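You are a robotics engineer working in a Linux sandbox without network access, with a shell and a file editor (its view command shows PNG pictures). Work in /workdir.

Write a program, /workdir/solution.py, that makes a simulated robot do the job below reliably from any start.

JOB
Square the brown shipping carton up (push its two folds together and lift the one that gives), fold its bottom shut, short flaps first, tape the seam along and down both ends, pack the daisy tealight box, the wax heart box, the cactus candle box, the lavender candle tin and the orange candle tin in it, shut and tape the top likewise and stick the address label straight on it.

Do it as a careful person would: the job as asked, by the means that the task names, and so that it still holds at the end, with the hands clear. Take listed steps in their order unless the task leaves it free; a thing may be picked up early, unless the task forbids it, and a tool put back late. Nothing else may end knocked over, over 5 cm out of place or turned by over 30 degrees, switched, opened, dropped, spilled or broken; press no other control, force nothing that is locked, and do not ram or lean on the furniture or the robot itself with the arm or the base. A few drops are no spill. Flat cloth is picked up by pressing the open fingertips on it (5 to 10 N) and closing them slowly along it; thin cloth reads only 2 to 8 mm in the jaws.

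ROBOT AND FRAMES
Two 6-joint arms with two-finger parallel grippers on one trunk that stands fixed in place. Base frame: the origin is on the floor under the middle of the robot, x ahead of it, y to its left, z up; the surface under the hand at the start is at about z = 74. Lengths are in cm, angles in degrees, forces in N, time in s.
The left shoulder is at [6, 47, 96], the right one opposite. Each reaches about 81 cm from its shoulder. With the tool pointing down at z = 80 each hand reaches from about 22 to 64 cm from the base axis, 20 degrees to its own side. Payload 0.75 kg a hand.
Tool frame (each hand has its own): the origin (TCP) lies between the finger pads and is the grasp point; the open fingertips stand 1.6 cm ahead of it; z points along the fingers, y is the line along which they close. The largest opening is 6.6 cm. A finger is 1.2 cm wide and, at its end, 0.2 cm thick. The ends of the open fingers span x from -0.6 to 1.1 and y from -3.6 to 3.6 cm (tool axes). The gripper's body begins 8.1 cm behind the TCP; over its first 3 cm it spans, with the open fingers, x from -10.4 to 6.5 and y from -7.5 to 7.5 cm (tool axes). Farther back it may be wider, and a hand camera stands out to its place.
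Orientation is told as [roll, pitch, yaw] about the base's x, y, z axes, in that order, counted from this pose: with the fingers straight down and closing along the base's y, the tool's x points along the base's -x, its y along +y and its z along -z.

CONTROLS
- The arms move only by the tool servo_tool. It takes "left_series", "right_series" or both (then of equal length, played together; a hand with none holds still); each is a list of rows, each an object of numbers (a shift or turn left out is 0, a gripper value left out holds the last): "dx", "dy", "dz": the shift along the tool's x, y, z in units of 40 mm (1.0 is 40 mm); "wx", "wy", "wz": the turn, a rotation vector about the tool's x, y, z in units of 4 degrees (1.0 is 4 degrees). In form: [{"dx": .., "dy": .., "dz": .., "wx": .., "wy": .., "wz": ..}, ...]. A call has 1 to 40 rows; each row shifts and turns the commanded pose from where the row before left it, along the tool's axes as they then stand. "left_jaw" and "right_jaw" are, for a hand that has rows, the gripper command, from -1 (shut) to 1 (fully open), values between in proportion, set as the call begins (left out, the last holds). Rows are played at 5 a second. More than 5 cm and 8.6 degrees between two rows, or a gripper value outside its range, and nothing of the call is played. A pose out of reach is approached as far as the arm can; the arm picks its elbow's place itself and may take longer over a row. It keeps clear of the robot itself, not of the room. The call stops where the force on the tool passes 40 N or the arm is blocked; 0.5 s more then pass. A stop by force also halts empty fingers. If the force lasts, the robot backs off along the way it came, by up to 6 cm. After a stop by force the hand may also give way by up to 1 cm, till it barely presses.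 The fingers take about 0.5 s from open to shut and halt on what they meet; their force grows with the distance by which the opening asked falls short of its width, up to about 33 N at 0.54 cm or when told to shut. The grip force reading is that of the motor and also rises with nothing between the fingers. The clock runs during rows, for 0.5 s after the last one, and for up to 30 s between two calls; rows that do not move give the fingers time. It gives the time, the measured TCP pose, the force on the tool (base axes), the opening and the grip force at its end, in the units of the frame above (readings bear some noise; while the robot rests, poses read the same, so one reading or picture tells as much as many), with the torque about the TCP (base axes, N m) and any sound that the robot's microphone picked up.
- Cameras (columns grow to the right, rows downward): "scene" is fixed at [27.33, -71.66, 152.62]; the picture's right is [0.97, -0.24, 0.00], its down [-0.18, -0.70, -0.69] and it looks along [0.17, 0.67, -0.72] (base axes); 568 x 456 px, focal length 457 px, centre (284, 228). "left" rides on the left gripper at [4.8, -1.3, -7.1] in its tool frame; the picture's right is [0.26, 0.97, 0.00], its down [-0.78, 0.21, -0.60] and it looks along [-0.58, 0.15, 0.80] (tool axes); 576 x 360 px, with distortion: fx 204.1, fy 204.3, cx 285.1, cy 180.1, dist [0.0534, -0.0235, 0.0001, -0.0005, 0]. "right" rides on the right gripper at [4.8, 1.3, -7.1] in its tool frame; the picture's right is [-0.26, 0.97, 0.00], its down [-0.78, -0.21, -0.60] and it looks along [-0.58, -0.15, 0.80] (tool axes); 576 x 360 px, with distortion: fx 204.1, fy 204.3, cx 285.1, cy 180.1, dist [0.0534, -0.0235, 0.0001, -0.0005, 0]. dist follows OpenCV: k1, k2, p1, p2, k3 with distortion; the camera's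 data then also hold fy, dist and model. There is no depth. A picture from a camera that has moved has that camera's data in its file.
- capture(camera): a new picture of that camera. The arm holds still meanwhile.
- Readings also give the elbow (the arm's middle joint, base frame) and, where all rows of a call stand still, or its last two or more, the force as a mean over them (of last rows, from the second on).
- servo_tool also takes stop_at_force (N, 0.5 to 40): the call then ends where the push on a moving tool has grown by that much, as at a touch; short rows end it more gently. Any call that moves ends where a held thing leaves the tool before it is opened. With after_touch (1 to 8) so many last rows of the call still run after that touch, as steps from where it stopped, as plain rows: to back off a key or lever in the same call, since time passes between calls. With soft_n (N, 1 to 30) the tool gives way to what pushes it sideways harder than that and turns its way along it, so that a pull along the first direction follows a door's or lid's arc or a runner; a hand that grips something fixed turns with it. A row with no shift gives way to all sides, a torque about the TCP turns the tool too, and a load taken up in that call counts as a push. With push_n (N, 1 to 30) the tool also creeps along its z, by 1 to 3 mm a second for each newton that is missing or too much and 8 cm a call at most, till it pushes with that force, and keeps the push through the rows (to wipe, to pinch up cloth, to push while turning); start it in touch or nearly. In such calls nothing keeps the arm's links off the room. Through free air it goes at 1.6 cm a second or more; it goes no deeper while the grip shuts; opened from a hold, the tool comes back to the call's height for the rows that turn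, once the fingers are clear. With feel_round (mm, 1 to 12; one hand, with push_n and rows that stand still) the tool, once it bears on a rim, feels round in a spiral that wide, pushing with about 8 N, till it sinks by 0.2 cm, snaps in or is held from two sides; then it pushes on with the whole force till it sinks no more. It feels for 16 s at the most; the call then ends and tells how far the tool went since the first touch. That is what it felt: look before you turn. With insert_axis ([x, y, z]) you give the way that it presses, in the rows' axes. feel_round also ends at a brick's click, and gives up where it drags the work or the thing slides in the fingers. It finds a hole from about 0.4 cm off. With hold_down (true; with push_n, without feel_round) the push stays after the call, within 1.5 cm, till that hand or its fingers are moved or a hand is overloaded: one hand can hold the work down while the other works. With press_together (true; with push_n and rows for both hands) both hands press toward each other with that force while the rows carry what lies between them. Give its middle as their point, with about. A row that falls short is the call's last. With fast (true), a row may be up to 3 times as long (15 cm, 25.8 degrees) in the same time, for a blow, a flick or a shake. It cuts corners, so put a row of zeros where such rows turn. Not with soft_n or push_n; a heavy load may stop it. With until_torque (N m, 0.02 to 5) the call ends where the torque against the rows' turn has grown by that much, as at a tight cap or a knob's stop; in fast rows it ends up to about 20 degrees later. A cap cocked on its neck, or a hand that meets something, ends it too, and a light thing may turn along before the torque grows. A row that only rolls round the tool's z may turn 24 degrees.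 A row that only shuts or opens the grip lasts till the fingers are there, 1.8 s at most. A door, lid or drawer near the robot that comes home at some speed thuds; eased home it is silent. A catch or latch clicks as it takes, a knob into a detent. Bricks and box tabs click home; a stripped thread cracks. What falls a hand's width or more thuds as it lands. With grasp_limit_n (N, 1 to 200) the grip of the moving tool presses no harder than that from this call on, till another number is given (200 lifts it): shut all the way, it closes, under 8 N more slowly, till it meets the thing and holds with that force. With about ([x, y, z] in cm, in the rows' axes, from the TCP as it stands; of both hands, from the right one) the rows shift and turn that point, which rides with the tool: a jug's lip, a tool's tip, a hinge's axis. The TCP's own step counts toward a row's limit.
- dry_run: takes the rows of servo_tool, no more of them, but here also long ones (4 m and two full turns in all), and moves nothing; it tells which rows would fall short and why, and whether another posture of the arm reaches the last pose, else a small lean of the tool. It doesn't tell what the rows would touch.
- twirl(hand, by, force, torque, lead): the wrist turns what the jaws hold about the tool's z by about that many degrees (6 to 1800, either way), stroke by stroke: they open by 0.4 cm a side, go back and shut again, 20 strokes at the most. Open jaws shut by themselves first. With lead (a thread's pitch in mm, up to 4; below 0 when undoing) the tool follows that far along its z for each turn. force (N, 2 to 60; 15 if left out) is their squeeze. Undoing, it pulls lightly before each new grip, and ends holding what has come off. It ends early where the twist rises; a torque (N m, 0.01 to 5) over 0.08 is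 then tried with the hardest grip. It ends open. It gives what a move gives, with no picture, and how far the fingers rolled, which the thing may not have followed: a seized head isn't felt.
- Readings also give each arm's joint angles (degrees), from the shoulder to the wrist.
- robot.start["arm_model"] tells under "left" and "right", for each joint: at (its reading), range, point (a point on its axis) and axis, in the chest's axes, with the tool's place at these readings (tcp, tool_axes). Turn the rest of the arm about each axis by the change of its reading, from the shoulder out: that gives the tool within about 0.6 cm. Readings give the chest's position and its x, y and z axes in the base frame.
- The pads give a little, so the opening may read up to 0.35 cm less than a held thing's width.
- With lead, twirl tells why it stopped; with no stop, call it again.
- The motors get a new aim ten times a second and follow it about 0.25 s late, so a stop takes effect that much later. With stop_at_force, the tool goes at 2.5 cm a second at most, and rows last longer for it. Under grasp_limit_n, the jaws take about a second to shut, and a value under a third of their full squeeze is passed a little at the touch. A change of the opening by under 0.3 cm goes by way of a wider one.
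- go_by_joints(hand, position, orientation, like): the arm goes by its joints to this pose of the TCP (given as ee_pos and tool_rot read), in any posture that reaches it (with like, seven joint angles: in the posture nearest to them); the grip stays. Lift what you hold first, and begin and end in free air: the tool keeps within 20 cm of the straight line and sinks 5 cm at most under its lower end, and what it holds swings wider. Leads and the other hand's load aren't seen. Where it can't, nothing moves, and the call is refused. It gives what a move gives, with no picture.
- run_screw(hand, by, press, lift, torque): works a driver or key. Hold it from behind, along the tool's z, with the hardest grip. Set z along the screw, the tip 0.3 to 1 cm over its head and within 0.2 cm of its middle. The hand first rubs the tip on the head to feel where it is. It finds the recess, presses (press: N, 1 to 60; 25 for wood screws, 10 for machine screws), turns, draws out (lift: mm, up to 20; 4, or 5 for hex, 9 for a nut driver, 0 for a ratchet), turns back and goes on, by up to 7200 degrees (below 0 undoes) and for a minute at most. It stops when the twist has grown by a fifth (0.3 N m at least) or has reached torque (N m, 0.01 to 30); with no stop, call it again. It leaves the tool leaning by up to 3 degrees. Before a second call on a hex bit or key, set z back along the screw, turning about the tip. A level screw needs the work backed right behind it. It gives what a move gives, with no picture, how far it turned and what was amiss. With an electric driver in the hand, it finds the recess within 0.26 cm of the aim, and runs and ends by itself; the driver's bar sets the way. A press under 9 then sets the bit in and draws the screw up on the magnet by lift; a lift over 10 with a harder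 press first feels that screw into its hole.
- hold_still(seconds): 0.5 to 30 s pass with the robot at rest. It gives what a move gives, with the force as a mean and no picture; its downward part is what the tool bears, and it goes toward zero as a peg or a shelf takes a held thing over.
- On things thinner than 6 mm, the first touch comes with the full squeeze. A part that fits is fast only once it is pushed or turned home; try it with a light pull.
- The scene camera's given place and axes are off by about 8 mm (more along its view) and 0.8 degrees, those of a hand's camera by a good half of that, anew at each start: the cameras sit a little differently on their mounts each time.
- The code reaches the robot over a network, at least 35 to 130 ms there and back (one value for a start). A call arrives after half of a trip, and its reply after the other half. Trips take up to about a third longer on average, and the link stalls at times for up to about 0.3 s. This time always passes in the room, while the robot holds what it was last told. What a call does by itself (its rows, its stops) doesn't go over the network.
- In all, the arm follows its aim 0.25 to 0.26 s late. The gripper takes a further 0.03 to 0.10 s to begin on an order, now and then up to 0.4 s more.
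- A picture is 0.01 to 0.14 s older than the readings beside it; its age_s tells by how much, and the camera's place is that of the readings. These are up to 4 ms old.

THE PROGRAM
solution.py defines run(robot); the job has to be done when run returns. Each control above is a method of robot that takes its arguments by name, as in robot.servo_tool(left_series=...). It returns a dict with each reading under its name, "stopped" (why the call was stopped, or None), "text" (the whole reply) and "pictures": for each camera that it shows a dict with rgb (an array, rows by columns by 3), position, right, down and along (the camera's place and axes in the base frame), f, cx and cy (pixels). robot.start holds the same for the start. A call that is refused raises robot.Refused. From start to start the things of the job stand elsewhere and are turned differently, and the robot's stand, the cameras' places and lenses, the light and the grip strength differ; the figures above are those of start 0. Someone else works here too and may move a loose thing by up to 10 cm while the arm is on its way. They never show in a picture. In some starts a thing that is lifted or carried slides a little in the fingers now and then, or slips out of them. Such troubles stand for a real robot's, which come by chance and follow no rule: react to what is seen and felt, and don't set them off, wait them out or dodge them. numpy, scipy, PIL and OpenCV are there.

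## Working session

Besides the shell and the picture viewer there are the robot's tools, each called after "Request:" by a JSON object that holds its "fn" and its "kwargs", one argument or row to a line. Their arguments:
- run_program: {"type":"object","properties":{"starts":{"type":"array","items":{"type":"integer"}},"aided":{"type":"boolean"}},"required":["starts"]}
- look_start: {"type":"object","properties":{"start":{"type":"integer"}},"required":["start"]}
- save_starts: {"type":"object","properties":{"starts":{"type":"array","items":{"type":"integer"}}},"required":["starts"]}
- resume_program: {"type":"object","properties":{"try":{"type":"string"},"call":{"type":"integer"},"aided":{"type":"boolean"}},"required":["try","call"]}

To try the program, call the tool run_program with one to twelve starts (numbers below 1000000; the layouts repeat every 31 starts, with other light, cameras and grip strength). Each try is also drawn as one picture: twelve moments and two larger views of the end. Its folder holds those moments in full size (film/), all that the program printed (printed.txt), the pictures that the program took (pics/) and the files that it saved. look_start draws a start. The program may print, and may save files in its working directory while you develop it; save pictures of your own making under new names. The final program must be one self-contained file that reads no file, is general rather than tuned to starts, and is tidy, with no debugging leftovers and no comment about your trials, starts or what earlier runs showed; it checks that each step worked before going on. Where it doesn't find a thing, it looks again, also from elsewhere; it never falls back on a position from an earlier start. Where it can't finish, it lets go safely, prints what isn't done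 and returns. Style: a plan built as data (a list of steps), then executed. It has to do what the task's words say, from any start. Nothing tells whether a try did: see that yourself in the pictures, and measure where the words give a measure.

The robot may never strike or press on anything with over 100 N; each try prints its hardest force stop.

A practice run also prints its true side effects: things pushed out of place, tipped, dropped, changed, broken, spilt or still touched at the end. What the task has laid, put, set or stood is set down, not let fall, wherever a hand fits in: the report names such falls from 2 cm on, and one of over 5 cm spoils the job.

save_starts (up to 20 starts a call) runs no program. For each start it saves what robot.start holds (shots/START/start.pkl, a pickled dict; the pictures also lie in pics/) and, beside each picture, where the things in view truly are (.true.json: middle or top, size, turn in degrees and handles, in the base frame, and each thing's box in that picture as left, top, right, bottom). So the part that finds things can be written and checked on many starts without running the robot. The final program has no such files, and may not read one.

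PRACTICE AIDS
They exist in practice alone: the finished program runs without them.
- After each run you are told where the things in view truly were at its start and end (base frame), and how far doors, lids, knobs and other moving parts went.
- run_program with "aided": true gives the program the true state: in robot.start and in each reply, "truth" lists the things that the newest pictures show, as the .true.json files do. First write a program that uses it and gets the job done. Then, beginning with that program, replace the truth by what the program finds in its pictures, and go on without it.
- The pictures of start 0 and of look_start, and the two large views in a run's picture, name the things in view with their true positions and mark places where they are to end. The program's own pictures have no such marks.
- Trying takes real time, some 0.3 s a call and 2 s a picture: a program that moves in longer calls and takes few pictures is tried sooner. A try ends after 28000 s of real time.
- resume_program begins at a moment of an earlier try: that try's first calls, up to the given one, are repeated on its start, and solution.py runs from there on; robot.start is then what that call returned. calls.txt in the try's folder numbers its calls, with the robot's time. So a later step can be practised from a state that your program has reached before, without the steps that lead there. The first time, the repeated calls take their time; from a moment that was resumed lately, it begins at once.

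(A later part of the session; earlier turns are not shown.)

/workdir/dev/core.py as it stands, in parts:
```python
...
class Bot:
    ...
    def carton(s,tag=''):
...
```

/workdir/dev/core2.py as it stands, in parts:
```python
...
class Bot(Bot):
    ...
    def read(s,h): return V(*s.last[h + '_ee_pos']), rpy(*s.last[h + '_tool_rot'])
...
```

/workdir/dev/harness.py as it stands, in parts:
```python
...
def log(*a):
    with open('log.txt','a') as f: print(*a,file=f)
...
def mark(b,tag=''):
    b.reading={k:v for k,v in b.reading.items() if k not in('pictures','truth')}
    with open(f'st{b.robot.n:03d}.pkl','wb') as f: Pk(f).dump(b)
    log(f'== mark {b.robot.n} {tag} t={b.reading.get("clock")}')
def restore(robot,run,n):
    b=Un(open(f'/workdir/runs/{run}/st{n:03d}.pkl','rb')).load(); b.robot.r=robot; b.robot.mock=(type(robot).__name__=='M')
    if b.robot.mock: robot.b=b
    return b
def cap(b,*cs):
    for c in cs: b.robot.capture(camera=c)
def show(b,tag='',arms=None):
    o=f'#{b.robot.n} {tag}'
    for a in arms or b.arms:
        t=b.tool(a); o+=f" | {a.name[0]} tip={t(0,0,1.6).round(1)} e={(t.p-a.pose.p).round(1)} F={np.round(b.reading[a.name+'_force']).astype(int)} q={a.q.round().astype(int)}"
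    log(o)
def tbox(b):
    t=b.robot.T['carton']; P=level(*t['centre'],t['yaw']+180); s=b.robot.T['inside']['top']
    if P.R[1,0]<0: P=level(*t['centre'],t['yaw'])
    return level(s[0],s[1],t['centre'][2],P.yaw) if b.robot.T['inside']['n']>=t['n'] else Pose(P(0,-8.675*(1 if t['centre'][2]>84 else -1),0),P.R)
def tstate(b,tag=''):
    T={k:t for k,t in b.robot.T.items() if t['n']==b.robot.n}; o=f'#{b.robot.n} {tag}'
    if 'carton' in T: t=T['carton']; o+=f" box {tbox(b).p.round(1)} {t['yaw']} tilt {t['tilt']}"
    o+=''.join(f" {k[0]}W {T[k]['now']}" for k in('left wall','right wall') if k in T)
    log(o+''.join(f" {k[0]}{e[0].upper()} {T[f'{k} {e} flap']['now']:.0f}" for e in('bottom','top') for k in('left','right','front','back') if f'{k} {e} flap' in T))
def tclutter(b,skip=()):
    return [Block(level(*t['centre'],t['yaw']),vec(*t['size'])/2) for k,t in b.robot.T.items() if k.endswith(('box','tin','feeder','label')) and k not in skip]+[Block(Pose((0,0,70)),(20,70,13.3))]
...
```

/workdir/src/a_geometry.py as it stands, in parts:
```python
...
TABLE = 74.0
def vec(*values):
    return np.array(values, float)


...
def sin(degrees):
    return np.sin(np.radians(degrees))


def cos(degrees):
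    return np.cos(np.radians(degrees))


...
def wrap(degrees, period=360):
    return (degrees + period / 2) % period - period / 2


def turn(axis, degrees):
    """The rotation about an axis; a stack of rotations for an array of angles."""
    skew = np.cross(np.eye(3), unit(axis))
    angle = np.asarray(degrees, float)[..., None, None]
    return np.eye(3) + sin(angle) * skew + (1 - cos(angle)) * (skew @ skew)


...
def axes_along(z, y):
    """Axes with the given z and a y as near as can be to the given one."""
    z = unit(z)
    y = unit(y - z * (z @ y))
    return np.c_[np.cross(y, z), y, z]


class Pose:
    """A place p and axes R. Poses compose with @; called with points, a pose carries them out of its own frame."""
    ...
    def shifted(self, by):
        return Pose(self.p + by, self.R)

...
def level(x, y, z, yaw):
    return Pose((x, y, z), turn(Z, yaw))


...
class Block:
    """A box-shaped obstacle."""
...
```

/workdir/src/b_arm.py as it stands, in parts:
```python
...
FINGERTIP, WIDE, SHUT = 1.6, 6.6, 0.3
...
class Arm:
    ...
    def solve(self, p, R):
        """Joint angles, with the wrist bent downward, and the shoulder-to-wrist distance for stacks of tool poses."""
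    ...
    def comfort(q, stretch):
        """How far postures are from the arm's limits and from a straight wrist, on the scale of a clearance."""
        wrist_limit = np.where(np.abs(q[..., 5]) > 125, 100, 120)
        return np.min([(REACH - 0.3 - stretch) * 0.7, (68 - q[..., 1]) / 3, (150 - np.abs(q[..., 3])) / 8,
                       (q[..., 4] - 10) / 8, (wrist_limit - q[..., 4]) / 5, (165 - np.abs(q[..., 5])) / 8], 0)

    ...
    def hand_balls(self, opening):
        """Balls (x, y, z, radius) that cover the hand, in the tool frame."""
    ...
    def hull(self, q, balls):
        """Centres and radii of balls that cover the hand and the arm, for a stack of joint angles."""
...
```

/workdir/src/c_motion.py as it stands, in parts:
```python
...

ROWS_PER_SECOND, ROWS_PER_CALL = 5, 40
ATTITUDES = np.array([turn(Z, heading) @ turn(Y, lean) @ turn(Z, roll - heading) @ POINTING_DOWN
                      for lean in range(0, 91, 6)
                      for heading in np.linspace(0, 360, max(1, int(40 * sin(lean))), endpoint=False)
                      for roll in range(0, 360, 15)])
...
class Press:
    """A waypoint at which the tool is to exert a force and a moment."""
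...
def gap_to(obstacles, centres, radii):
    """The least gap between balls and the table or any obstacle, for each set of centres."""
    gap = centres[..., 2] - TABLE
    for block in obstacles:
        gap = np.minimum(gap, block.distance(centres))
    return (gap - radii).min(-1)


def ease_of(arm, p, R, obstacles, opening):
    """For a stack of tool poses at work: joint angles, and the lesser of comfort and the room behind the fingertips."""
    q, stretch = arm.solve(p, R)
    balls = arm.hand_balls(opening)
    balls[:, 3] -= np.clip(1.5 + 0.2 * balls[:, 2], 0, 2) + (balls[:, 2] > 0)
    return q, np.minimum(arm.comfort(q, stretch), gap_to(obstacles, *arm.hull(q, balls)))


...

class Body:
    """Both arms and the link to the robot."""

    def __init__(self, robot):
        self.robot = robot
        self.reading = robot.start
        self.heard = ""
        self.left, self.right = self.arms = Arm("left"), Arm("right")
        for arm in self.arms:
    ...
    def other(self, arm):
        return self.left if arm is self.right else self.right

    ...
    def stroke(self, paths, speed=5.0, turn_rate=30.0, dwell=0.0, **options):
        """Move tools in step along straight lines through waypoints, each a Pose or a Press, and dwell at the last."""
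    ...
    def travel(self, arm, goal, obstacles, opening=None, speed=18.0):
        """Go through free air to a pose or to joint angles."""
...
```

View /workdir/tmp/a.png

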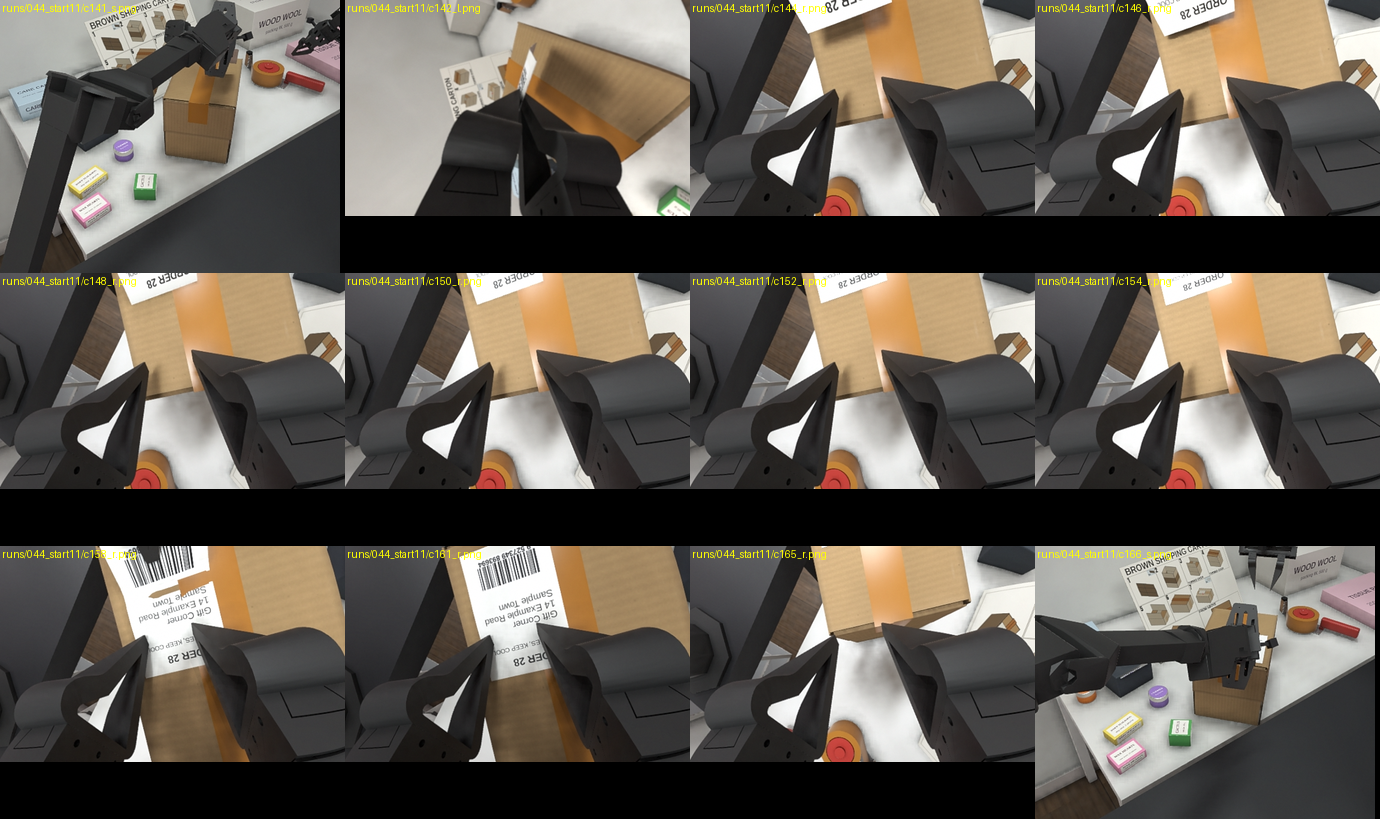

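```bash
cd /workdir; cat tmp/tab.py; python3 tmp/tab.py | tail -33; cat dev/cal3.py; cat dev/camu.py; grep -n "def look_pose" -A12 dev/core2.py
```

```text
import json,pickle
names=set()
T={}
for i in range(31):
    t={}
    for cam in ['scene','right','left']:
        for x in json.load(open(f'shots/{i}/pics/000_{cam}.true.json'))['things']:
            t[x['name']]=x
    T[i]=t; names|=set(t)
print(sorted(names))
for n in sorted(names):
    if 'flap' in n or 'wall' in n: continue
    ex=[T[i][n] for i in T if n in T[i]]
    print(n,len(ex),{k:v for k,v in ex[0].items() if k not in('name','box')}, set(tuple(e.get('size',[])) for e in ex))
for i in T:
    s=f'{i:2d} '
    c=json.load(open(f'shots/{i}/pics/000_scene.json'))
    s+=str([round(v) for v in c['position']])
    for n in ['brown shipping carton']+[n for n in sorted(names) if 'tape' in n]+['address label']:
        if n in T[i]:
            e=T[i][n]; s+=f" | {n[:8]} {e.get('centre')} {e.get('yaw')}"
    e=T[i].get('brown shipping carton left wall'); s+=f" {e and e['now']}"
    print(s)
print()
for n in sorted(names):
    if 'flap' in n or 'wall' in n:
        for i in [25,4,15,10,30,8]:
            if n in T[i]: print(i,T[i]['brown shipping carton']['centre'],{k:v for k,v in T[i][n].items() if k not in('box','moves')}); break
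for i in T: print(i,[ (T[i][n]['centre'][:2]) for n in ['daisy tealight box','wax heart box','cactus candle box','lavender candle tin','orange candle tin']], T[i]['brown shipping carton inside']['top'][:2],T[i]['brown shipping carton inside']['yaw'])
4 [41.4, -9.0, 74.2] {'name': 'brown shipping carton right bottom flap', 'centre': [32.4, -29.5, 74.5], 'handles': [[28.9, -26.8, 74.4]], 'axis': [0.0, 1.0, -0.03], 'pivot': [36.7, -29.5, 74.5], 'now': -0.0, 'shut_open': [90.0, 0.0]}
4 [41.4, -9.0, 74.2] {'name': 'brown shipping carton right wall', 'centre': [41.3, -29.6, 74.5], 'axis': [-1.0, 0.0, 0.0], 'pivot': [41.4, -21.0, 74.3], 'now': 2.0, 'shut_open': [90.0, 0.0]}
0 [[44.3, 22.4], [33.8, 15.2], [48.7, 12.1], [31.0, 5.6], [59.4, 23.6]] [40.0, -14.6] -73.0
1 [[40.7, 21.4], [30.5, 24.0], [30.5, 8.8], [41.4, 10.2], [53.1, 23.6]] [40.0, -14.9] -72.0
2 [[39.5, 12.3], [29.9, 15.2], [29.3, 6.4], [47.9, 6.3], [47.6, 17.8]] [33.9, -18.8] -66.0
3 [[49.2, 28.1], [37.0, 28.3], [40.9, 14.6], [52.3, 18.1], [63.7, 30.6]] [45.4, -3.5] -79.0
4 [[45.7, 24.0], [33.9, 23.8], [36.0, 11.4], [45.3, 10.8], [62.4, 26.6]] [36.9, -9.0] -90.0
5 [[51.1, 17.7], [39.2, 19.6], [40.7, 11.1], [32.8, -4.4], [68.5, 21.3]] [44.7, -11.0] -95.0
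6 [[46.2, 21.8], [34.6, 19.2], [34.1, 8.0], [48.3, 7.9], [56.1, 24.3]] [36.3, -13.9] -86.0
7 [[44.6, 24.4], [60.4, 26.7], [34.3, 10.5], [46.0, 8.7], [32.1, 21.5]] [41.3, -12.6] -80.0
8 [[43.0, 19.6], [33.2, 24.3], [37.4, 7.5], [45.5, 7.5], [58.2, 24.0]] [33.6, -11.1] -91.0
9 [[39.7, 15.6], [30.1, 13.8], [31.2, 2.4], [45.0, 0.9], [56.1, 13.6]] [37.5, -24.8] -74.0
10 [[45.3, 27.0], [37.3, 30.6], [32.7, 14.9], [47.9, 13.5], [59.6, 30.8]] [45.3, -3.5] -90.0
11 [[42.2, 21.9], [33.7, 25.1], [31.8, 11.5], [46.2, 9.4], [59.5, 24.9]] [37.3, -11.9] -84.0
12 [[43.0, 14.9], [32.3, 22.8], [32.9, 12.4], [59.4, 24.7], [49.1, 26.1]] [40.4, -8.4] -105.0
13 [[48.8, 23.9], [30.3, 23.1], [40.4, 5.3], [41.5, 14.6], [61.2, 24.4]] [45.0, -12.7] -97.0
14 [[45.5, 15.8], [35.3, 12.9], [36.2, 2.5], [46.1, 6.7], [55.8, 20.7]] [45.3, -13.5] -90.0
15 [[40.3, 22.0], [60.1, 25.5], [29.1, 11.9], [46.3, 12.2], [48.9, 26.7]] [40.3, -8.5] -90.0
16 [[43.9, 22.5], [33.4, 26.7], [30.9, 10.1], [41.1, 10.5], [56.0, 25.2]] [38.8, -9.7] -102.0
17 [[43.4, 16.8], [33.4, 17.0], [39.7, 3.8], [49.4, 2.4], [59.5, 19.1]] [45.6, -16.2] -97.0
18 [[39.8, 20.1], [28.7, 15.2], [30.0, 6.1], [43.9, 6.1], [54.2, 25.0]] [35.3, -13.1] -82.0
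19 [[43.9, 28.3], [34.9, 22.8], [38.5, 12.0], [50.1, 14.0], [52.2, 28.8]] [40.1, -8.6] -85.0
20 [[39.7, 14.1], [29.7, 13.4], [31.8, 1.3], [45.3, 2.0], [48.6, 14.5]] [33.2, -22.0] -65.0
21 [[40.4, 10.0], [30.9, 9.6], [32.2, -2.2], [47.1, -1.5], [51.3, 14.8]] [46.7, -18.0] -96.0
22 [[42.6, 29.7], [32.7, 27.5], [35.4, 17.6], [44.1, 18.1], [60.9, 29.1]] [37.9, -0.5] -91.0
23 [[36.7, 13.6], [29.1, 18.8], [30.8, 4.1], [39.9, 4.4], [51.8, 20.1]] [29.3, -17.1] -75.0
24 [[50.2, 30.9], [37.9, 27.1], [34.7, 13.4], [43.2, 12.8], [72.4, 30.1]] [39.9, -6.3] -89.0
25 [[44.6, 23.4], [36.4, 25.7], [32.4, 14.3], [43.3, 10.6], [57.3, 26.3]] [34.8, -13.8] -90.0
26 [[47.9, 16.5], [41.2, 17.6], [34.3, 6.5], [48.4, 5.9], [65.4, 18.9]] [41.3, -13.2] -100.0
27 [[39.6, 19.9], [64.1, 24.5], [31.3, 8.8], [40.7, 8.5], [31.2, 24.5]] [34.8, -12.5] -71.0
28 [[40.3, 17.0], [31.8, 16.5], [32.3, 5.5], [45.0, 4.8], [50.7, 22.6]] [43.8, -14.0] -92.0
29 [[51.2, 17.9], [36.0, 11.6], [45.5, 9.3], [53.4, 9.1], [64.3, 19.6]] [39.4, -15.2] -73.0
30 [[46.3, 20.4], [36.8, 16.5], [34.3, 7.5], [46.3, 5.5], [63.4, 19.4]] [45.3, -13.5] -90.0
from cal2 import *
for d,vs in out.items():
  for h in HANDS:
    A=[v for v in vs if v['h']==h and v['rms']<.6 and np.abs(v['x'][:3]).max()<3]
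    for v in A:
        r=v['rec'][1]; p,R=V(*r[h+'_ee_pos']),rpy(*r[h+'_tool_rot']); v['q']=np.delete(r[h+'_joint angles'],2)
        v['ct']=R.T@(v['cam'].p-p),R.T@v['cam'].R; v['g']=grav(h,v['q'])
    ct=np.mean([v['ct'][0] for v in A],0); Rt=Rot.from_matrix([v['ct'][1] for v in A]).mean().as_matrix()
    def model(v,x):
        p,R=fk(h,v['q']+x[:6]+x[15:21]*v['g']); c=v['cam'].moved(np.zeros(6)); c.p=p+x[12:15]+R@(ct+x[6:9]); c.R=R@Rot.from_rotvec(np.radians(x[9:12])).as_matrix()@Rt
        return ((c.proj(P[v['ok']]@v['F'].T+v['c'])-v['hit'][v['ok']])*v['nn'][v['ok']]).sum(1)
    r0=recs('/workdir/dev/'+d if not d.startswith('/') and d.startswith('..') else '/workdir/'+d if not d.startswith('/') else d)[0][1]; q0=np.delete(r0[h+'_joint angles'],2)
    for wg in(1e4,.5):
        o=least_squares(lambda x:np.r_[np.concatenate([model(v,x) for v in A]),x[:15]*.5,x[9:12]*2,x[15:]*wg],np.zeros(21),loss='soft_l1'); x=o.x
        print(d,h,round(np.mean(np.abs(o.fun)),3),'off',x[:6],'cam',ct+x[6:9],x[9:12],'base',x[12:15],'g',x[15:],'start err',fk(h,q0+x[:6])[0]+x[12:15]-fk(h,q0)[0])
    E=np.array([fk(h,v['q']+x[:6])[0]+x[12:15]-fk(h,v['q'])[0] for v in A]); print('   err',E.mean(0),E.std(0),'ct',ct, r0['chest position'])
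import numpy as np, json, cv2
from scipy.spatial.transform import Rotation as Rot
from scipy.optimize import least_squares
np.set_printoptions(precision=2, suppress=True, linewidth=160)
class Cam:
    def __init__(s,d):
        s.p=np.array(d['position'],float); M=np.c_[d['right'],d['down'],d['along']]
        u,_,vt=np.linalg.svd(M); s.R=u@vt
        s.f=d['f']; s.fy=d.get('fy',d['f']); s.cx=d['cx']; s.cy=d['cy']; s.dist=np.array(d.get('dist',[0]*5),float)
    def moved(s,x):
        import copy; c=copy.copy(s); c.p=s.p+x[:3]; c.R=Rot.from_rotvec(np.radians(x[3:6])).as_matrix()@s.R; return c
    def proj(s,P):
        Q=(np.asarray(P,float)-s.p)@s.R; x=Q[...,0]/Q[...,2]; y=Q[...,1]/Q[...,2]
        k1,k2,p1,p2,k3=s.dist; r2=np.minimum(x*x+y*y,3.2); g=1+k1*r2+k2*r2**2+k3*r2**3
        return np.stack([s.f*(x*g+2*p1*x*y+p2*(r2+2*x*x))+s.cx, s.fy*(y*g+p1*(r2+2*y*y)+2*p2*x*y)+s.cy],-1)
    def ray(s,uv):
        K=np.array([[s.f,0,s.cx],[0,s.fy,s.cy],[0,0,1]])
        n=cv2.undistortPoints(np.asarray(uv,float).reshape(-1,1,2),K,s.dist).reshape(-1,2)
        return np.c_[n,np.ones(len(n))]@s.R.T
    def on_z(s,uv,z):
        r=s.ray(uv); return s.p+r*((z-s.p[2])/r[:,2])[:,None]
def corners(t):
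    c=np.array(t['centre']); h=np.array(t['size'])/2; R=Rot.from_euler('z',t['yaw'],degrees=True).as_matrix()
    return c+np.array([[a,b,d] for a in(-1,1) for b in(-1,1) for d in(-1,1)])*h@R.T
def shape(t):
    if 'tin' in t['name']:
        a=np.linspace(0,6.283,40); return np.array(t['centre'])+np.array([[2.7*np.cos(x),2.7*np.sin(x),z] for x in a for z in(-1.9,1.9)])
    return corners(t)
def true_cam(cam,things,W=576,H=360):
    T=[t for t in things if 'box' in t and 'size' in t and 'centre' in t and t.get('tilt')==0 and not any(k in t['name'] for k in('gun','carton','feeder'))]
    T=[t for t in T if t['box'][0]>0 and t['box'][1]>0 and t['box'][2]<W and t['box'][3]<H]
    def res(x):
        c=cam.moved(x); r=[]
        for t in T:
            u=c.proj(shape(t)); r+=list(np.r_[u.min(0),u.max(0)]-t['box'])
        return np.r_[r,x[:3]*.2,x[3:]*.05]
    o=least_squares(res,np.zeros(6)); return o.x,len(T),np.sqrt(np.mean(o.fun[:-6]**2)) if T else 0
def rectify(cam,img,z,x0,x1,y0,y1,ppc):
    X,Y=np.meshgrid(np.arange(x0,x1,1/ppc),np.arange(y1,y0,-1/ppc))
    u=cam.proj(np.stack([X,Y,X*0+z],-1)).astype(np.float32)-0.5
    return cv2.remap(img,u[...,0],u[...,1],cv2.INTER_CUBIC)
79:def look_pose(h, eye, target, side, up_deg=18):
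80-    a = unit(target - eye); d = unit(side - a*(a@side))
81-    C = np.c_[np.cross(d, a), d, a] @ rot((1,0,0), -up_deg)
82-    c, Ct = cam_in_tool(h); R = C @ Ct.T
83-    return eye - R @ c, R
84-def box(b):
85-    if 'right wall' not in b.T: return V(42,-12,87.6),V(0,1,0),V(1,0,0)
86-    l,r=V(*b.T['left wall']['centre']),V(*b.T['right wall']['centre']); u=unit((l-r)*V(1,1,0)); return (l+r)/2,u,np.cross(u,UP)
87-def both(b,f,xs,**kw):
88-    P=[f(x) for x in xs]; return b.play(*[[p[i] for p in P] if P[0][i] is not None else None for i in(0,1)],**kw)
89-def ikv(h,p,R):
90-    s=SG[h]; w=p-R[:,:,2]*L3-SH[h]; d=np.linalg.norm(w,axis=1); a=np.arctan2(w[:,1],w[:,0])
91-    b=np.arccos(np.clip((d*d-L1*L1-L2*L2)/(2*L1*L2),-1,1))
```

```bash
cd /workdir && cat > tmp/m.py <<'E'
import cv2,numpy as np,sys
ims=[]
for s in map(int,sys.argv[1:]):
    a=cv2.resize(cv2.imread(f'shots/{s}/pics/000_scene.png'),(250,200),interpolation=cv2.INTER_AREA)
    b=np.vstack([cv2.resize(cv2.imread(f'shots/{s}/pics/000_{c}.png'),(160,100),interpolation=cv2.INTER_AREA) for c in('left','right')])
    i=np.hstack([a,b]); cv2.putText(i,str(s),(3,16),0,.6,(0,0,255),2); ims.append(i)
while len(ims)%4: ims.append(ims[0]*0)
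cv2.imwrite('tmp/a.png',np.vstack([np.hstack(ims[i:i+4]) for i in range(0,len(ims),4)]))
E
python3 tmp/m.py $(seq 0 30)
```

```text
(no output)
```

View /workdir/tmp/a.png

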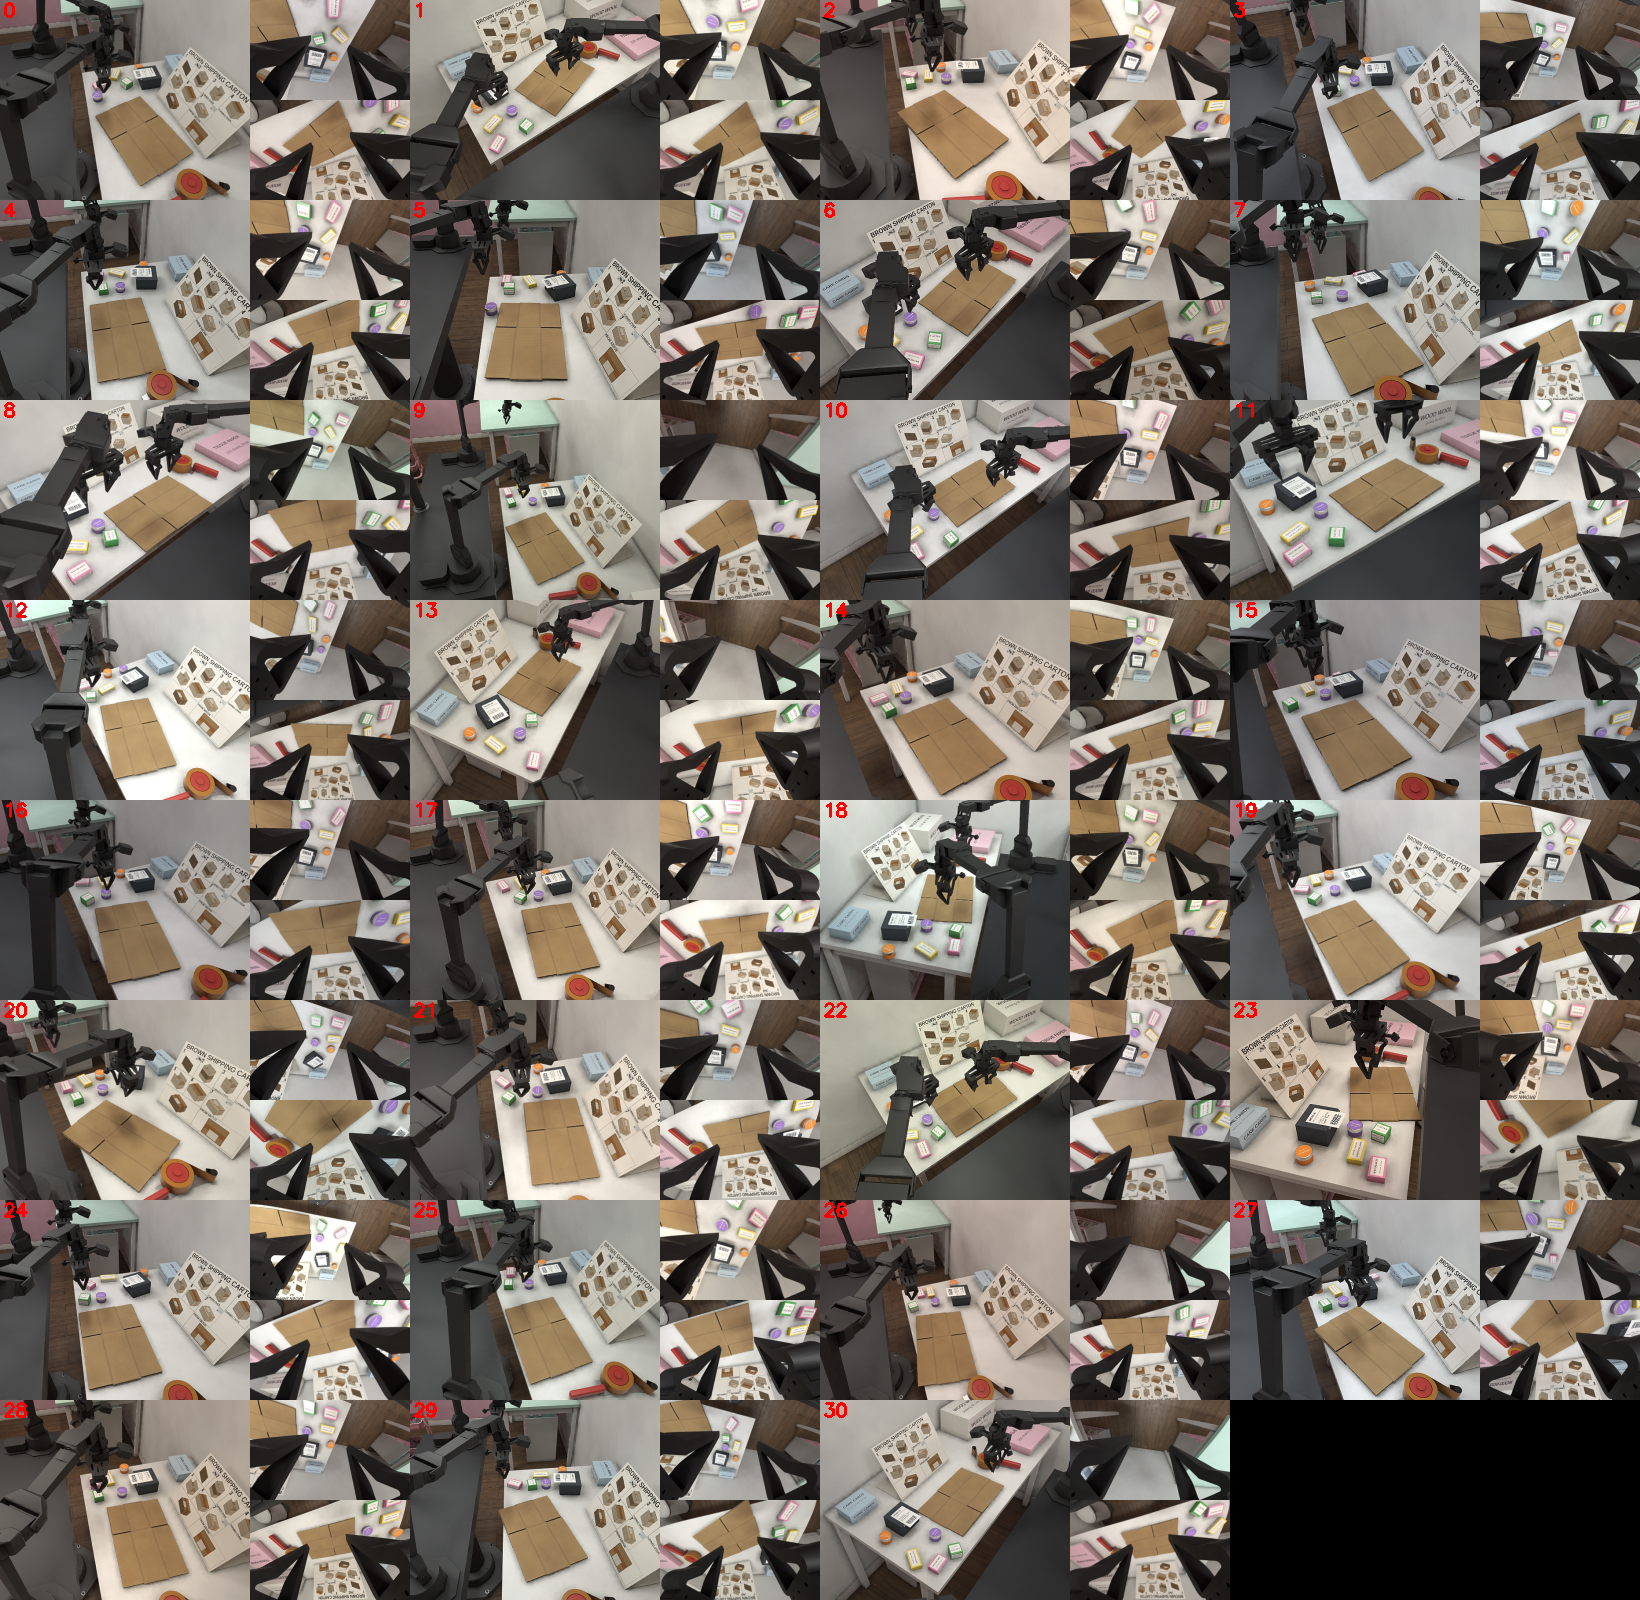

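```bash
cd /workdir && python3 - <<'E'
s=open('src/c_motion.py').read()
i=s.index('def ease_of'); j=s.index('class Body')
s=s[:i]+'''def touching(point, normal, axes, opening=0.0):
    """The tool's place, or a stack of places, at which the foremost corner of its fingertips meets a surface."""
    proud = 0.6 * np.abs(axes[..., 0] @ normal) + (opening / 2 + 0.2) * np.abs(axes[..., 1] @ normal)
    return point + proud[..., None] * normal - axes @ vec(0.25, 0, FINGERTIP)


def touch(point, normal, axes, force=0.0):
    """The waypoint at which the fingertips push square on a surface."""
    return Press(Pose(touching(point, normal, axes), axes), -force * normal)


def astride(line, normal, leans=range(-75, 76, 5)):
    """The attitudes that put both fingertips on a line in a surface."""
    return np.array([turn(line, lean) @ axes_along(-normal, side * line) for side in SIDES for lean in leans])


@dataclass
class Stage:
    """A moment of a stroke: the tool poses that would serve, what is in the way, and a cost for each pose."""
    places: np.ndarray
    attitudes: np.ndarray
    obstacles: list
    cost: np.ndarray = 0.0


def choose_attitudes(arm, stages, opening):
    """One attitude for each stage, with room for the hand, easy postures and little turning; and the least ease."""
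    balls = arm.hand_balls(opening)
    balls[:, 3] -= np.clip(1.5 + 0.2 * balls[:, 2], 0, 2) + (balls[:, 2] > 0)
    trail = []
    for stage in stages:
        q, stretch = arm.solve(stage.places, stage.attitudes)
        ease = np.minimum(arm.comfort(q, stretch), AMPLE)
        near = np.flatnonzero(ease > ease.max() - 3)
        q, cost = q[near], np.broadcast_to(stage.cost, len(ease))[near]
        ease = np.minimum(ease[near], gap_to(stage.obstacles, *arm.hull(q, balls)))
        cost = cost + (AMPLE - ease) * (1 + AMPLE - ease) + np.abs(q[:, [3, 5]]).sum(1) / 2000
        kept = np.flatnonzero(cost < cost.min() + 6)
        kept = kept[np.argsort(cost[kept])[:1200]]
        q, ease, cost, attitudes, before = q[kept], ease[kept], cost[kept], stage.attitudes[near[kept]], None
        if trail:
            last_q, _, last_cost, last_attitudes, _ = trail[-1]
            total = (last_cost + 5 * cdist(attitudes.reshape(-1, 9), last_attitudes.reshape(-1, 9), "sqeuclidean")
                     + np.maximum(cdist(q, last_q, "chebyshev") - 50, 0) / 4)
            before, cost = total.argmin(1), cost + total.min(1)
        trail.append((q, ease, cost, attitudes, before))
    index, chosen, least = np.argmin(trail[-1][2]), [], AMPLE
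    for _, ease, _, attitudes, before in reversed(trail):
        chosen.insert(0, attitudes[index])
        least = min(least, ease[index])
        index = None if before is None else before[index]
    return chosen, least


'''+s[j:]
s=s.replace("ROWS_PER_SECOND, ROWS_PER_CALL = 5, 40\n","ROWS_PER_SECOND, ROWS_PER_CALL = 5, 40\nAMPLE = 1.5  # a gap beyond which more room is of no further use\n")
open('src/c_motion.py','w').write(s)
E
cat > src/d_things.py <<'E'
# ---------------------------------------------------------------------------------------------------------------------
# The things of the job
# ---------------------------------------------------------------------------------------------------------------------

CARD, FLAP = 0.35, 8.5
HALF_LENGTH, HALF_WIDTH = 12.175, 8.675  # from the carton's middle to the middles of its walls
SHORT_HINGE, LONG_HINGE = 4.7, 5.05      # half the heights of the walls
END, TOP = HALF_LENGTH + CARD / 2, LONG_HINGE + CARD / 2
STRAIGHT, CLOSED = (0, 0, 0, 0), (90, 90, 90, 90)
PLATFORM = Block(Pose((0, 0, 70)), (20, 70, 13.3))


@dataclass
class Carton:
    """The carton. Its x runs along the long walls, and its z along the tube toward the end that is being worked on.

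    Flaps are listed in the order of their walls: +x, -x, +y, -y. Their angles count inward from straight.
    """
    pose: Pose
    skew: float = 0.0
    upper: tuple = STRAIGHT
    lower: tuple = STRAIGHT

    def wall(self, index):
        """The frame of a wall, with x outward and z along the tube."""
        side = SIDES[index % 2]
        if index < 2:
            return self.pose @ level(side * HALF_LENGTH, 0, 0, 90 - 90 * side - self.skew)
        return self.pose @ level(side * HALF_WIDTH * sin(self.skew), side * HALF_WIDTH * cos(self.skew), 0, 90 * side)

    def flap(self, index, end=1):
        """The frame of a flap, at the middle of its crease, with x outward and z toward its free edge."""
        hinge = Pose((0, 0, end * (SHORT_HINGE if index < 2 else LONG_HINGE)), turn(X, 90 - 90 * end))
        return self.wall(index) @ hinge @ Pose(R=turn(Y, -(self.upper if end > 0 else self.lower)[index]))

    def panels(self):
        widths, heights = (8.5, 8.5, 12, 12), (SHORT_HINGE, SHORT_HINGE, LONG_HINGE, LONG_HINGE)
        walls = [Block(self.wall(i), (CARD / 2, widths[i], heights[i])) for i in range(4)]
        return walls + [Block(self.flap(i, end) @ Pose((0, 0, FLAP / 2)), (CARD / 2, widths[i] - 0.3, FLAP / 2))
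                        for end in SIDES for i in range(4)]

    def at(self, pose, **changes):
        return replace(self, pose=pose, **changes)

    def bottom(self):
        return min(panel.pose.p[2] - np.abs(panel.pose.R[2]) @ panel.half for panel in self.panels())

    def resting(self, gap=0.0):
        """The same carton raised or lowered so that it is a gap above the table."""
        return self.at(self.pose.shifted((TABLE + gap - self.bottom()) * Z))


E
cat > src/f_carton.py <<'E'
# ---------------------------------------------------------------------------------------------------------------------
# Handling the carton
# ---------------------------------------------------------------------------------------------------------------------

HOLD_FORCE = 6.0


def way_of(carton, goal, roll, hold):
    """The carton, squared, at the key moments of being lifted, rolled about its x, carried and set down at a goal."""
    start = replace(carton, skew=0.0).resting()
    swing = wrap(goal.yaw - start.pose.yaw)
    end = start.at(Pose(goal.p, turn(Z, swing) @ start.pose.R @ turn(X, roll))).resting()
    shares = np.linspace(0, 1, 3 + abs(roll) // 18)
    spots = start.pose(hold) + np.minimum(shares * (1 + abs(roll) // 180), 1)[:, None] * (end.pose(hold) - start.pose(hold))
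    axes = [turn(Z, swing * min(share * (1 + abs(roll) // 180), 1)) @ start.pose.R @ turn(X, roll * share) for share in shares]
    aloft = [start.at(Pose(spot - R @ hold, R)).resting(2.5 if roll else 1.2) for spot, R in zip(spots, axes)]
    heights = vec(*(key.pose(hold)[2] for key in aloft))
    arch = np.minimum(np.maximum.accumulate(heights), np.maximum.accumulate(heights[::-1])[::-1])
    return [start, *(key.at(key.pose.shifted(rise * Z)) for key, rise in zip(aloft, arch - heights)), end]


def carry(job, goal, rolls=(0,), holds=(vec(0, 0, 1.5),), slants=(0,)):
    """Carry the carton between the hands to a goal, rolling it on the way by the handiest of the given angles.

    The open right hand steers one end wall with both fingertips; the shut left one is the pivot at the other.
    """
    body, left, right = job.body, job.body.left, job.body.right
    clutter = job.obstacles(without="carton")

    def plan(arm, side, way, hold, options, opening):
        stages = []
        for key in way:
            attitudes = options(key.pose.R)
            places = touching(key.pose(hold + side * END * X), side * key.pose.R[:, 0], attitudes)
            stages.append(Stage(places, attitudes, clutter + key.panels()))
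        return choose_attitudes(arm, stages, opening)

    plans = []
    for roll, hold, slant in itertools.product(rolls, holds, slants):
        way, line = way_of(job.carton, goal, roll, hold), turn(X, slant)[:, 1]
        attitudes, ease = plan(right, -1, way, hold, lambda axes: astride(axes @ line, -axes[:, 0]), WIDE)
        log('plan',roll,hold,slant,round(ease,2))
        plans.append((ease, way, hold, attitudes))
    _, way, hold, steering = max(plans, key=lambda option: round(option[0], 1))
    pivoting, e = plan(left, 1, way, hold, lambda axes: ATTITUDES[ATTITUDES[..., 2] @ axes[:, 0] < -0.5], SHUT)
    log('pivot',e)

    def grip(index, force, gap=0.0):
        pose = way[index].pose
        return {arm: touch(pose(hold + side * (END + gap) * X), side * pose.R[:, 0], attitudes[index], force)
                for arm, side, attitudes in ((left, 1, pivoting), (right, -1, steering))}

    def follow(*grips, **options):
        body.stroke({arm: [waypoints[arm] for waypoints in grips] for arm in body.arms}, **options)

    room = 2 + HALF_WIDTH * abs(sin(job.carton.skew))
    for arm, opening in ((right, WIDE), (left, SHUT)):
        body.travel(arm, grip(0, 0, room)[arm].pose, job.obstacles(), opening)
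    follow(grip(0, 0), grip(0, HOLD_FORCE), speed=2.5); tstate(body); show(body)
    for index in range(1,len(way)): follow(grip(index, HOLD_FORCE)); tstate(body); show(body)
    follow(grip(-1, 0), grip(-1, 0, 2.5), speed=2.5)
    job.carton = way[-1]


E
cat > dev/x3.py <<'E'
class J:
    def __init__(s,b): s.body=b
    def obstacles(s,without=''):
        g=s.body.robot.T['red tape gun']
        return tclutter(s.body,[without])+[Block(level(*g['centre'],g['yaw']),vec(*g['size'])/2)]+(s.carton.panels() if without!='carton' else [])
def main(robot):
    b=restore(robot,'043_start11',119); j=J(b); j.carton=Carton(tbox(b),0,CLOSED,STRAIGHT)
    carry(j,level(41,-19,0,105),(180,-180),(vec(0,0,-1.5),),(0,20,-20)); cap(b,'scene'); tstate(b); b.j=j; mark(b)
E
N=40 dev/b x3.py | grep -E 'plan|pivot|ABORT|tip|wall' | sed 's/e=[^q]*//g'
```

```text
plan 180 [ 0.   0.  -1.5] 0 0.5
plan 180 [ 0.   0.  -1.5] 20 -1.65
plan 180 [ 0.   0.  -1.5] -20 1.5
plan -180 [ 0.   0.  -1.5] 0 1.41
plan -180 [ 0.   0.  -1.5] 20 -0.93
plan -180 [ 0.   0.  -1.5] -20 1.4
pivot 1.5
#123  | l tip=[33.3 -5.  86.2] q=[ 54  31  92  47  26 -13] | r tip=[ 50.1 -23.9  86.2] q=[  10   44   71   47   83 -145]
#124  | l tip=[33.3 -5.  88.7] q=[54 29 91 42 29 -7] | r tip=[ 50.1 -23.9  88.7] q=[  10   42   70   47   85 -143]
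#125  | l tip=[34.  -5.1 90.5] q=[54 28 88 39 32 -4] | r tip=[ 49.2 -25.3  90.6] q=[  10   42   64   41   94 -124]
#126  | l tip=[34.7 -5.3 91.5] q=[53 28 86 37 34 -2] | r tip=[ 48.3 -26.5  91.6] q=[   8   48   57   47  106 -110]
#127  | l tip=[35.4 -5.6 91.4] q=[53 30 84 37 35 -2] | r tip=[ 47.4 -27.7  91.5] q=[  5  52  58  54 111 -97]
#128  | l tip=[36.2 -5.9 90.3] q=[52 32 82 38 34 -3] | r tip=[ 46.4 -28.8  90.4] q=[  2  52  64  59 112 -86]
#129  | l tip=[37.1 -6.3 88.3] q=[52 35 81 40 33 -6] | r tip=[ 45.5 -29.9  88.3] q=[ -1  53  73  63 110 -78]
#130  | l tip=[37.9 -6.7 87.5] q=[51 37 78 39 34 -6] | r tip=[ 44.4 -30.9  87.5] q=[ -4  52  83  67 107 -69]
#131  | l tip=[37.9 -6.7 87.5] q=[51 37 78 39 34 -6] | r tip=[ 44.4 -30.9  87.5] q=[ -4  51  87  71 106 -56]
#132  | l tip=[37.9 -6.7 87.5] q=[51 37 78 39 34 -6] | r tip=[ 44.5 -30.9  87.4] q=[ -6  47  97  76  99 -46]
#133  | l tip=[37.9 -6.7 87.5] q=[51 37 78 40 34 -6] | r tip=[ 44.5 -31.1  87.3] q=[ -7  41 106  80  89 -33]
#134  | l tip=[37.9 -6.7 86.8] q=[51 38 78 41 33 -7] | r tip=[ 44.5 -31.2  86.5] q=[ -7  34 113  80  78 -19]
#135  | l tip=[37.9 -6.7 85.3] q=[ 51  39  79  42  31 -10] | r tip=[ 44.4 -31.4  85.1] q=[ -4  29 115  75  66  -1]
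#136  | l tip=[37.9 -6.7 83.3] q=[ 51  41  80  46  30 -13] | r tip=[ 44.4 -31.5  83.1] q=[  0  27 113  62  58  23]
#137  | l tip=[37.9 -6.7 80.8] q=[ 51  44  80  50  28 -18] | r tip=[ 44.4 -31.5  80.6] q=[  2  28 114  63  51  22]
wall 5 cpu 8
```

Request:
{"fn": "resume_program", "kwargs": {
  "try": "043_start11",
  "call": 119,
  "aided": true
}}

```text
start 11: the program ran to its end; ended at 296 s after 20 calls; force stops 0; side effects: none; picture: runs/045_start11/film.png
truly, at the start (base frame, cm): brown shipping carton middle [41.7, -11.5, 74.2], turned -84.0 degrees; daisy tealight box middle [42.2, 21.9, 75.2], turned -75.0 degrees; brown shipping carton inside top [37.3, -11.9, 82.8], turned -84.0 degrees; wax heart box middle [33.7, 25.1, 75.3], turned -82.0 degrees; cactus candle box middle [31.8, 11.5, 76.0], turned -38.0 degrees; lavender candle tin middle [46.2, 9.4, 75.9], turned -85.0 degrees; orange candle tin middle [59.5, 24.9, 75.9], turned 122.0 degrees; address label middle [57.1, 12.1, 81.5], turned -80.0 degrees; brown shipping carton left bottom flap middle [32.4, -8.9, 74.9], turned to 0.0 degrees (shut 90.0, open 0.0); brown shipping carton front bottom flap middle [32.4, -12.4, 74.2], turned to 0.0 degrees (shut 90.0, open 0.0); brown shipping carton left wall middle [41.4, -8.0, 74.9], turned to 2.0 degrees (shut 90.0, open 0.0); brown shipping carton back bottom flap middle [34.0, -29.3, 75.2], turned to 0.0 degrees (shut 90.0, open 0.0); brown shipping carton left top flap middle [50.3, -7.1, 74.9], turned to 0.0 degrees (shut 90.0, open 0.0); label feeder middle [59.7, 12.6, 77.7], turned -80.0 degrees; brown shipping carton front top flap middle [51.1, -10.6, 74.2], turned to 0.0 degrees (shut 90.0, open 0.0);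 brown shipping carton back wall middle [43.4, -28.4, 75.2], turned to 178.0 degrees (shut 90.0, open 0.0)
truly, at the end (base frame, cm): brown shipping carton middle [49.7, -16.6, 79.2], turned -75.0 degrees; daisy tealight box middle [42.2, 21.9, 75.2], turned -75.0 degrees; wax heart box middle [33.7, 25.1, 75.3], turned -82.0 degrees; cactus candle box middle [31.8, 11.5, 76.0], turned -38.0 degrees; lavender candle tin middle [46.2, 9.4, 75.9], turned -85.0 degrees; orange candle tin middle [59.5, 24.9, 75.9], turned 122.0 degrees; address label middle [57.1, 12.1, 81.5], turned -80.0 degrees; brown shipping carton left wall middle [38.2, -7.0, 79.2], turned to 90.3 degrees (shut 90.0, open 0.0); brown shipping carton right wall middle [44.4, -30.5, 79.2], turned to 90.3 degrees (shut 90.0, open 0.0); brown shipping carton left top flap middle [38.2, -7.0, 88.2], turned to -0.0 degrees (shut 90.0, open 0.0); brown shipping carton right top flap middle [44.4, -30.5, 88.2], turned to -0.0 degrees (shut 90.0, open 0.0); brown shipping carton right bottom flap middle [43.3, -26.3, 74.6], turned to 89.8 degrees (shut 90.0, open 0.0); brown shipping carton back bottom flap middle [37.1, -19.8, 74.2], turned to 90.1 degrees (shut 90.0, open 0.0); brown shipping carton back wall middle [32.9, -20.9, 79.2], turned to 89.7 degrees (shut 90.0, open 0.0); brown shipping carton front bottom flap middle [45.5, -17.7, 74.2], turned to 90.1 degrees (shut 90.0, open 0.0); red tape gun middle [47.3, -53.3, 76.9], turned 18.0 degrees
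truly, parts that move: brown shipping carton left bottom flap turns from 90 (shut) to 0 (open) degrees: 0 at the start, 0 to 90 on the way, 89.8 at the end; brown shipping carton front bottom flap turns from 90 (shut) to 0 (open) degrees: 0 at the start, 0 to 90.1 on the way, 90.1 at the end; brown shipping carton left wall turns from 90 (shut) to 0 (open) degrees: 2 at the start, 2 to 90.3 on the way, 90.3 at the end; brown shipping carton back bottom flap turns from 90 (shut) to 0 (open) degrees: 0 at the start, 0 to 90.3 on the way, 90.1 at the end; brown shipping carton left top flap turns from 90 (shut) to 0 (open) degrees: 0 at the start, 0 to 0 on the way, -0 at the end; brown shipping carton front top flap turns from 90 (shut) to 0 (open) degrees: 0 at the start, 0 to 1.4 on the way, 1.2 at the end; brown shipping carton back wall turns from 90 (shut) to 0 (open) degrees: 178 at the start, 89.7 to 178 on the way, 89.7 at the end; brown shipping carton right bottom flap turns from 90 (shut) to 0 (open) degrees: 90 at the start, 89.8 to 90 on the way, 89.8 at the end
```

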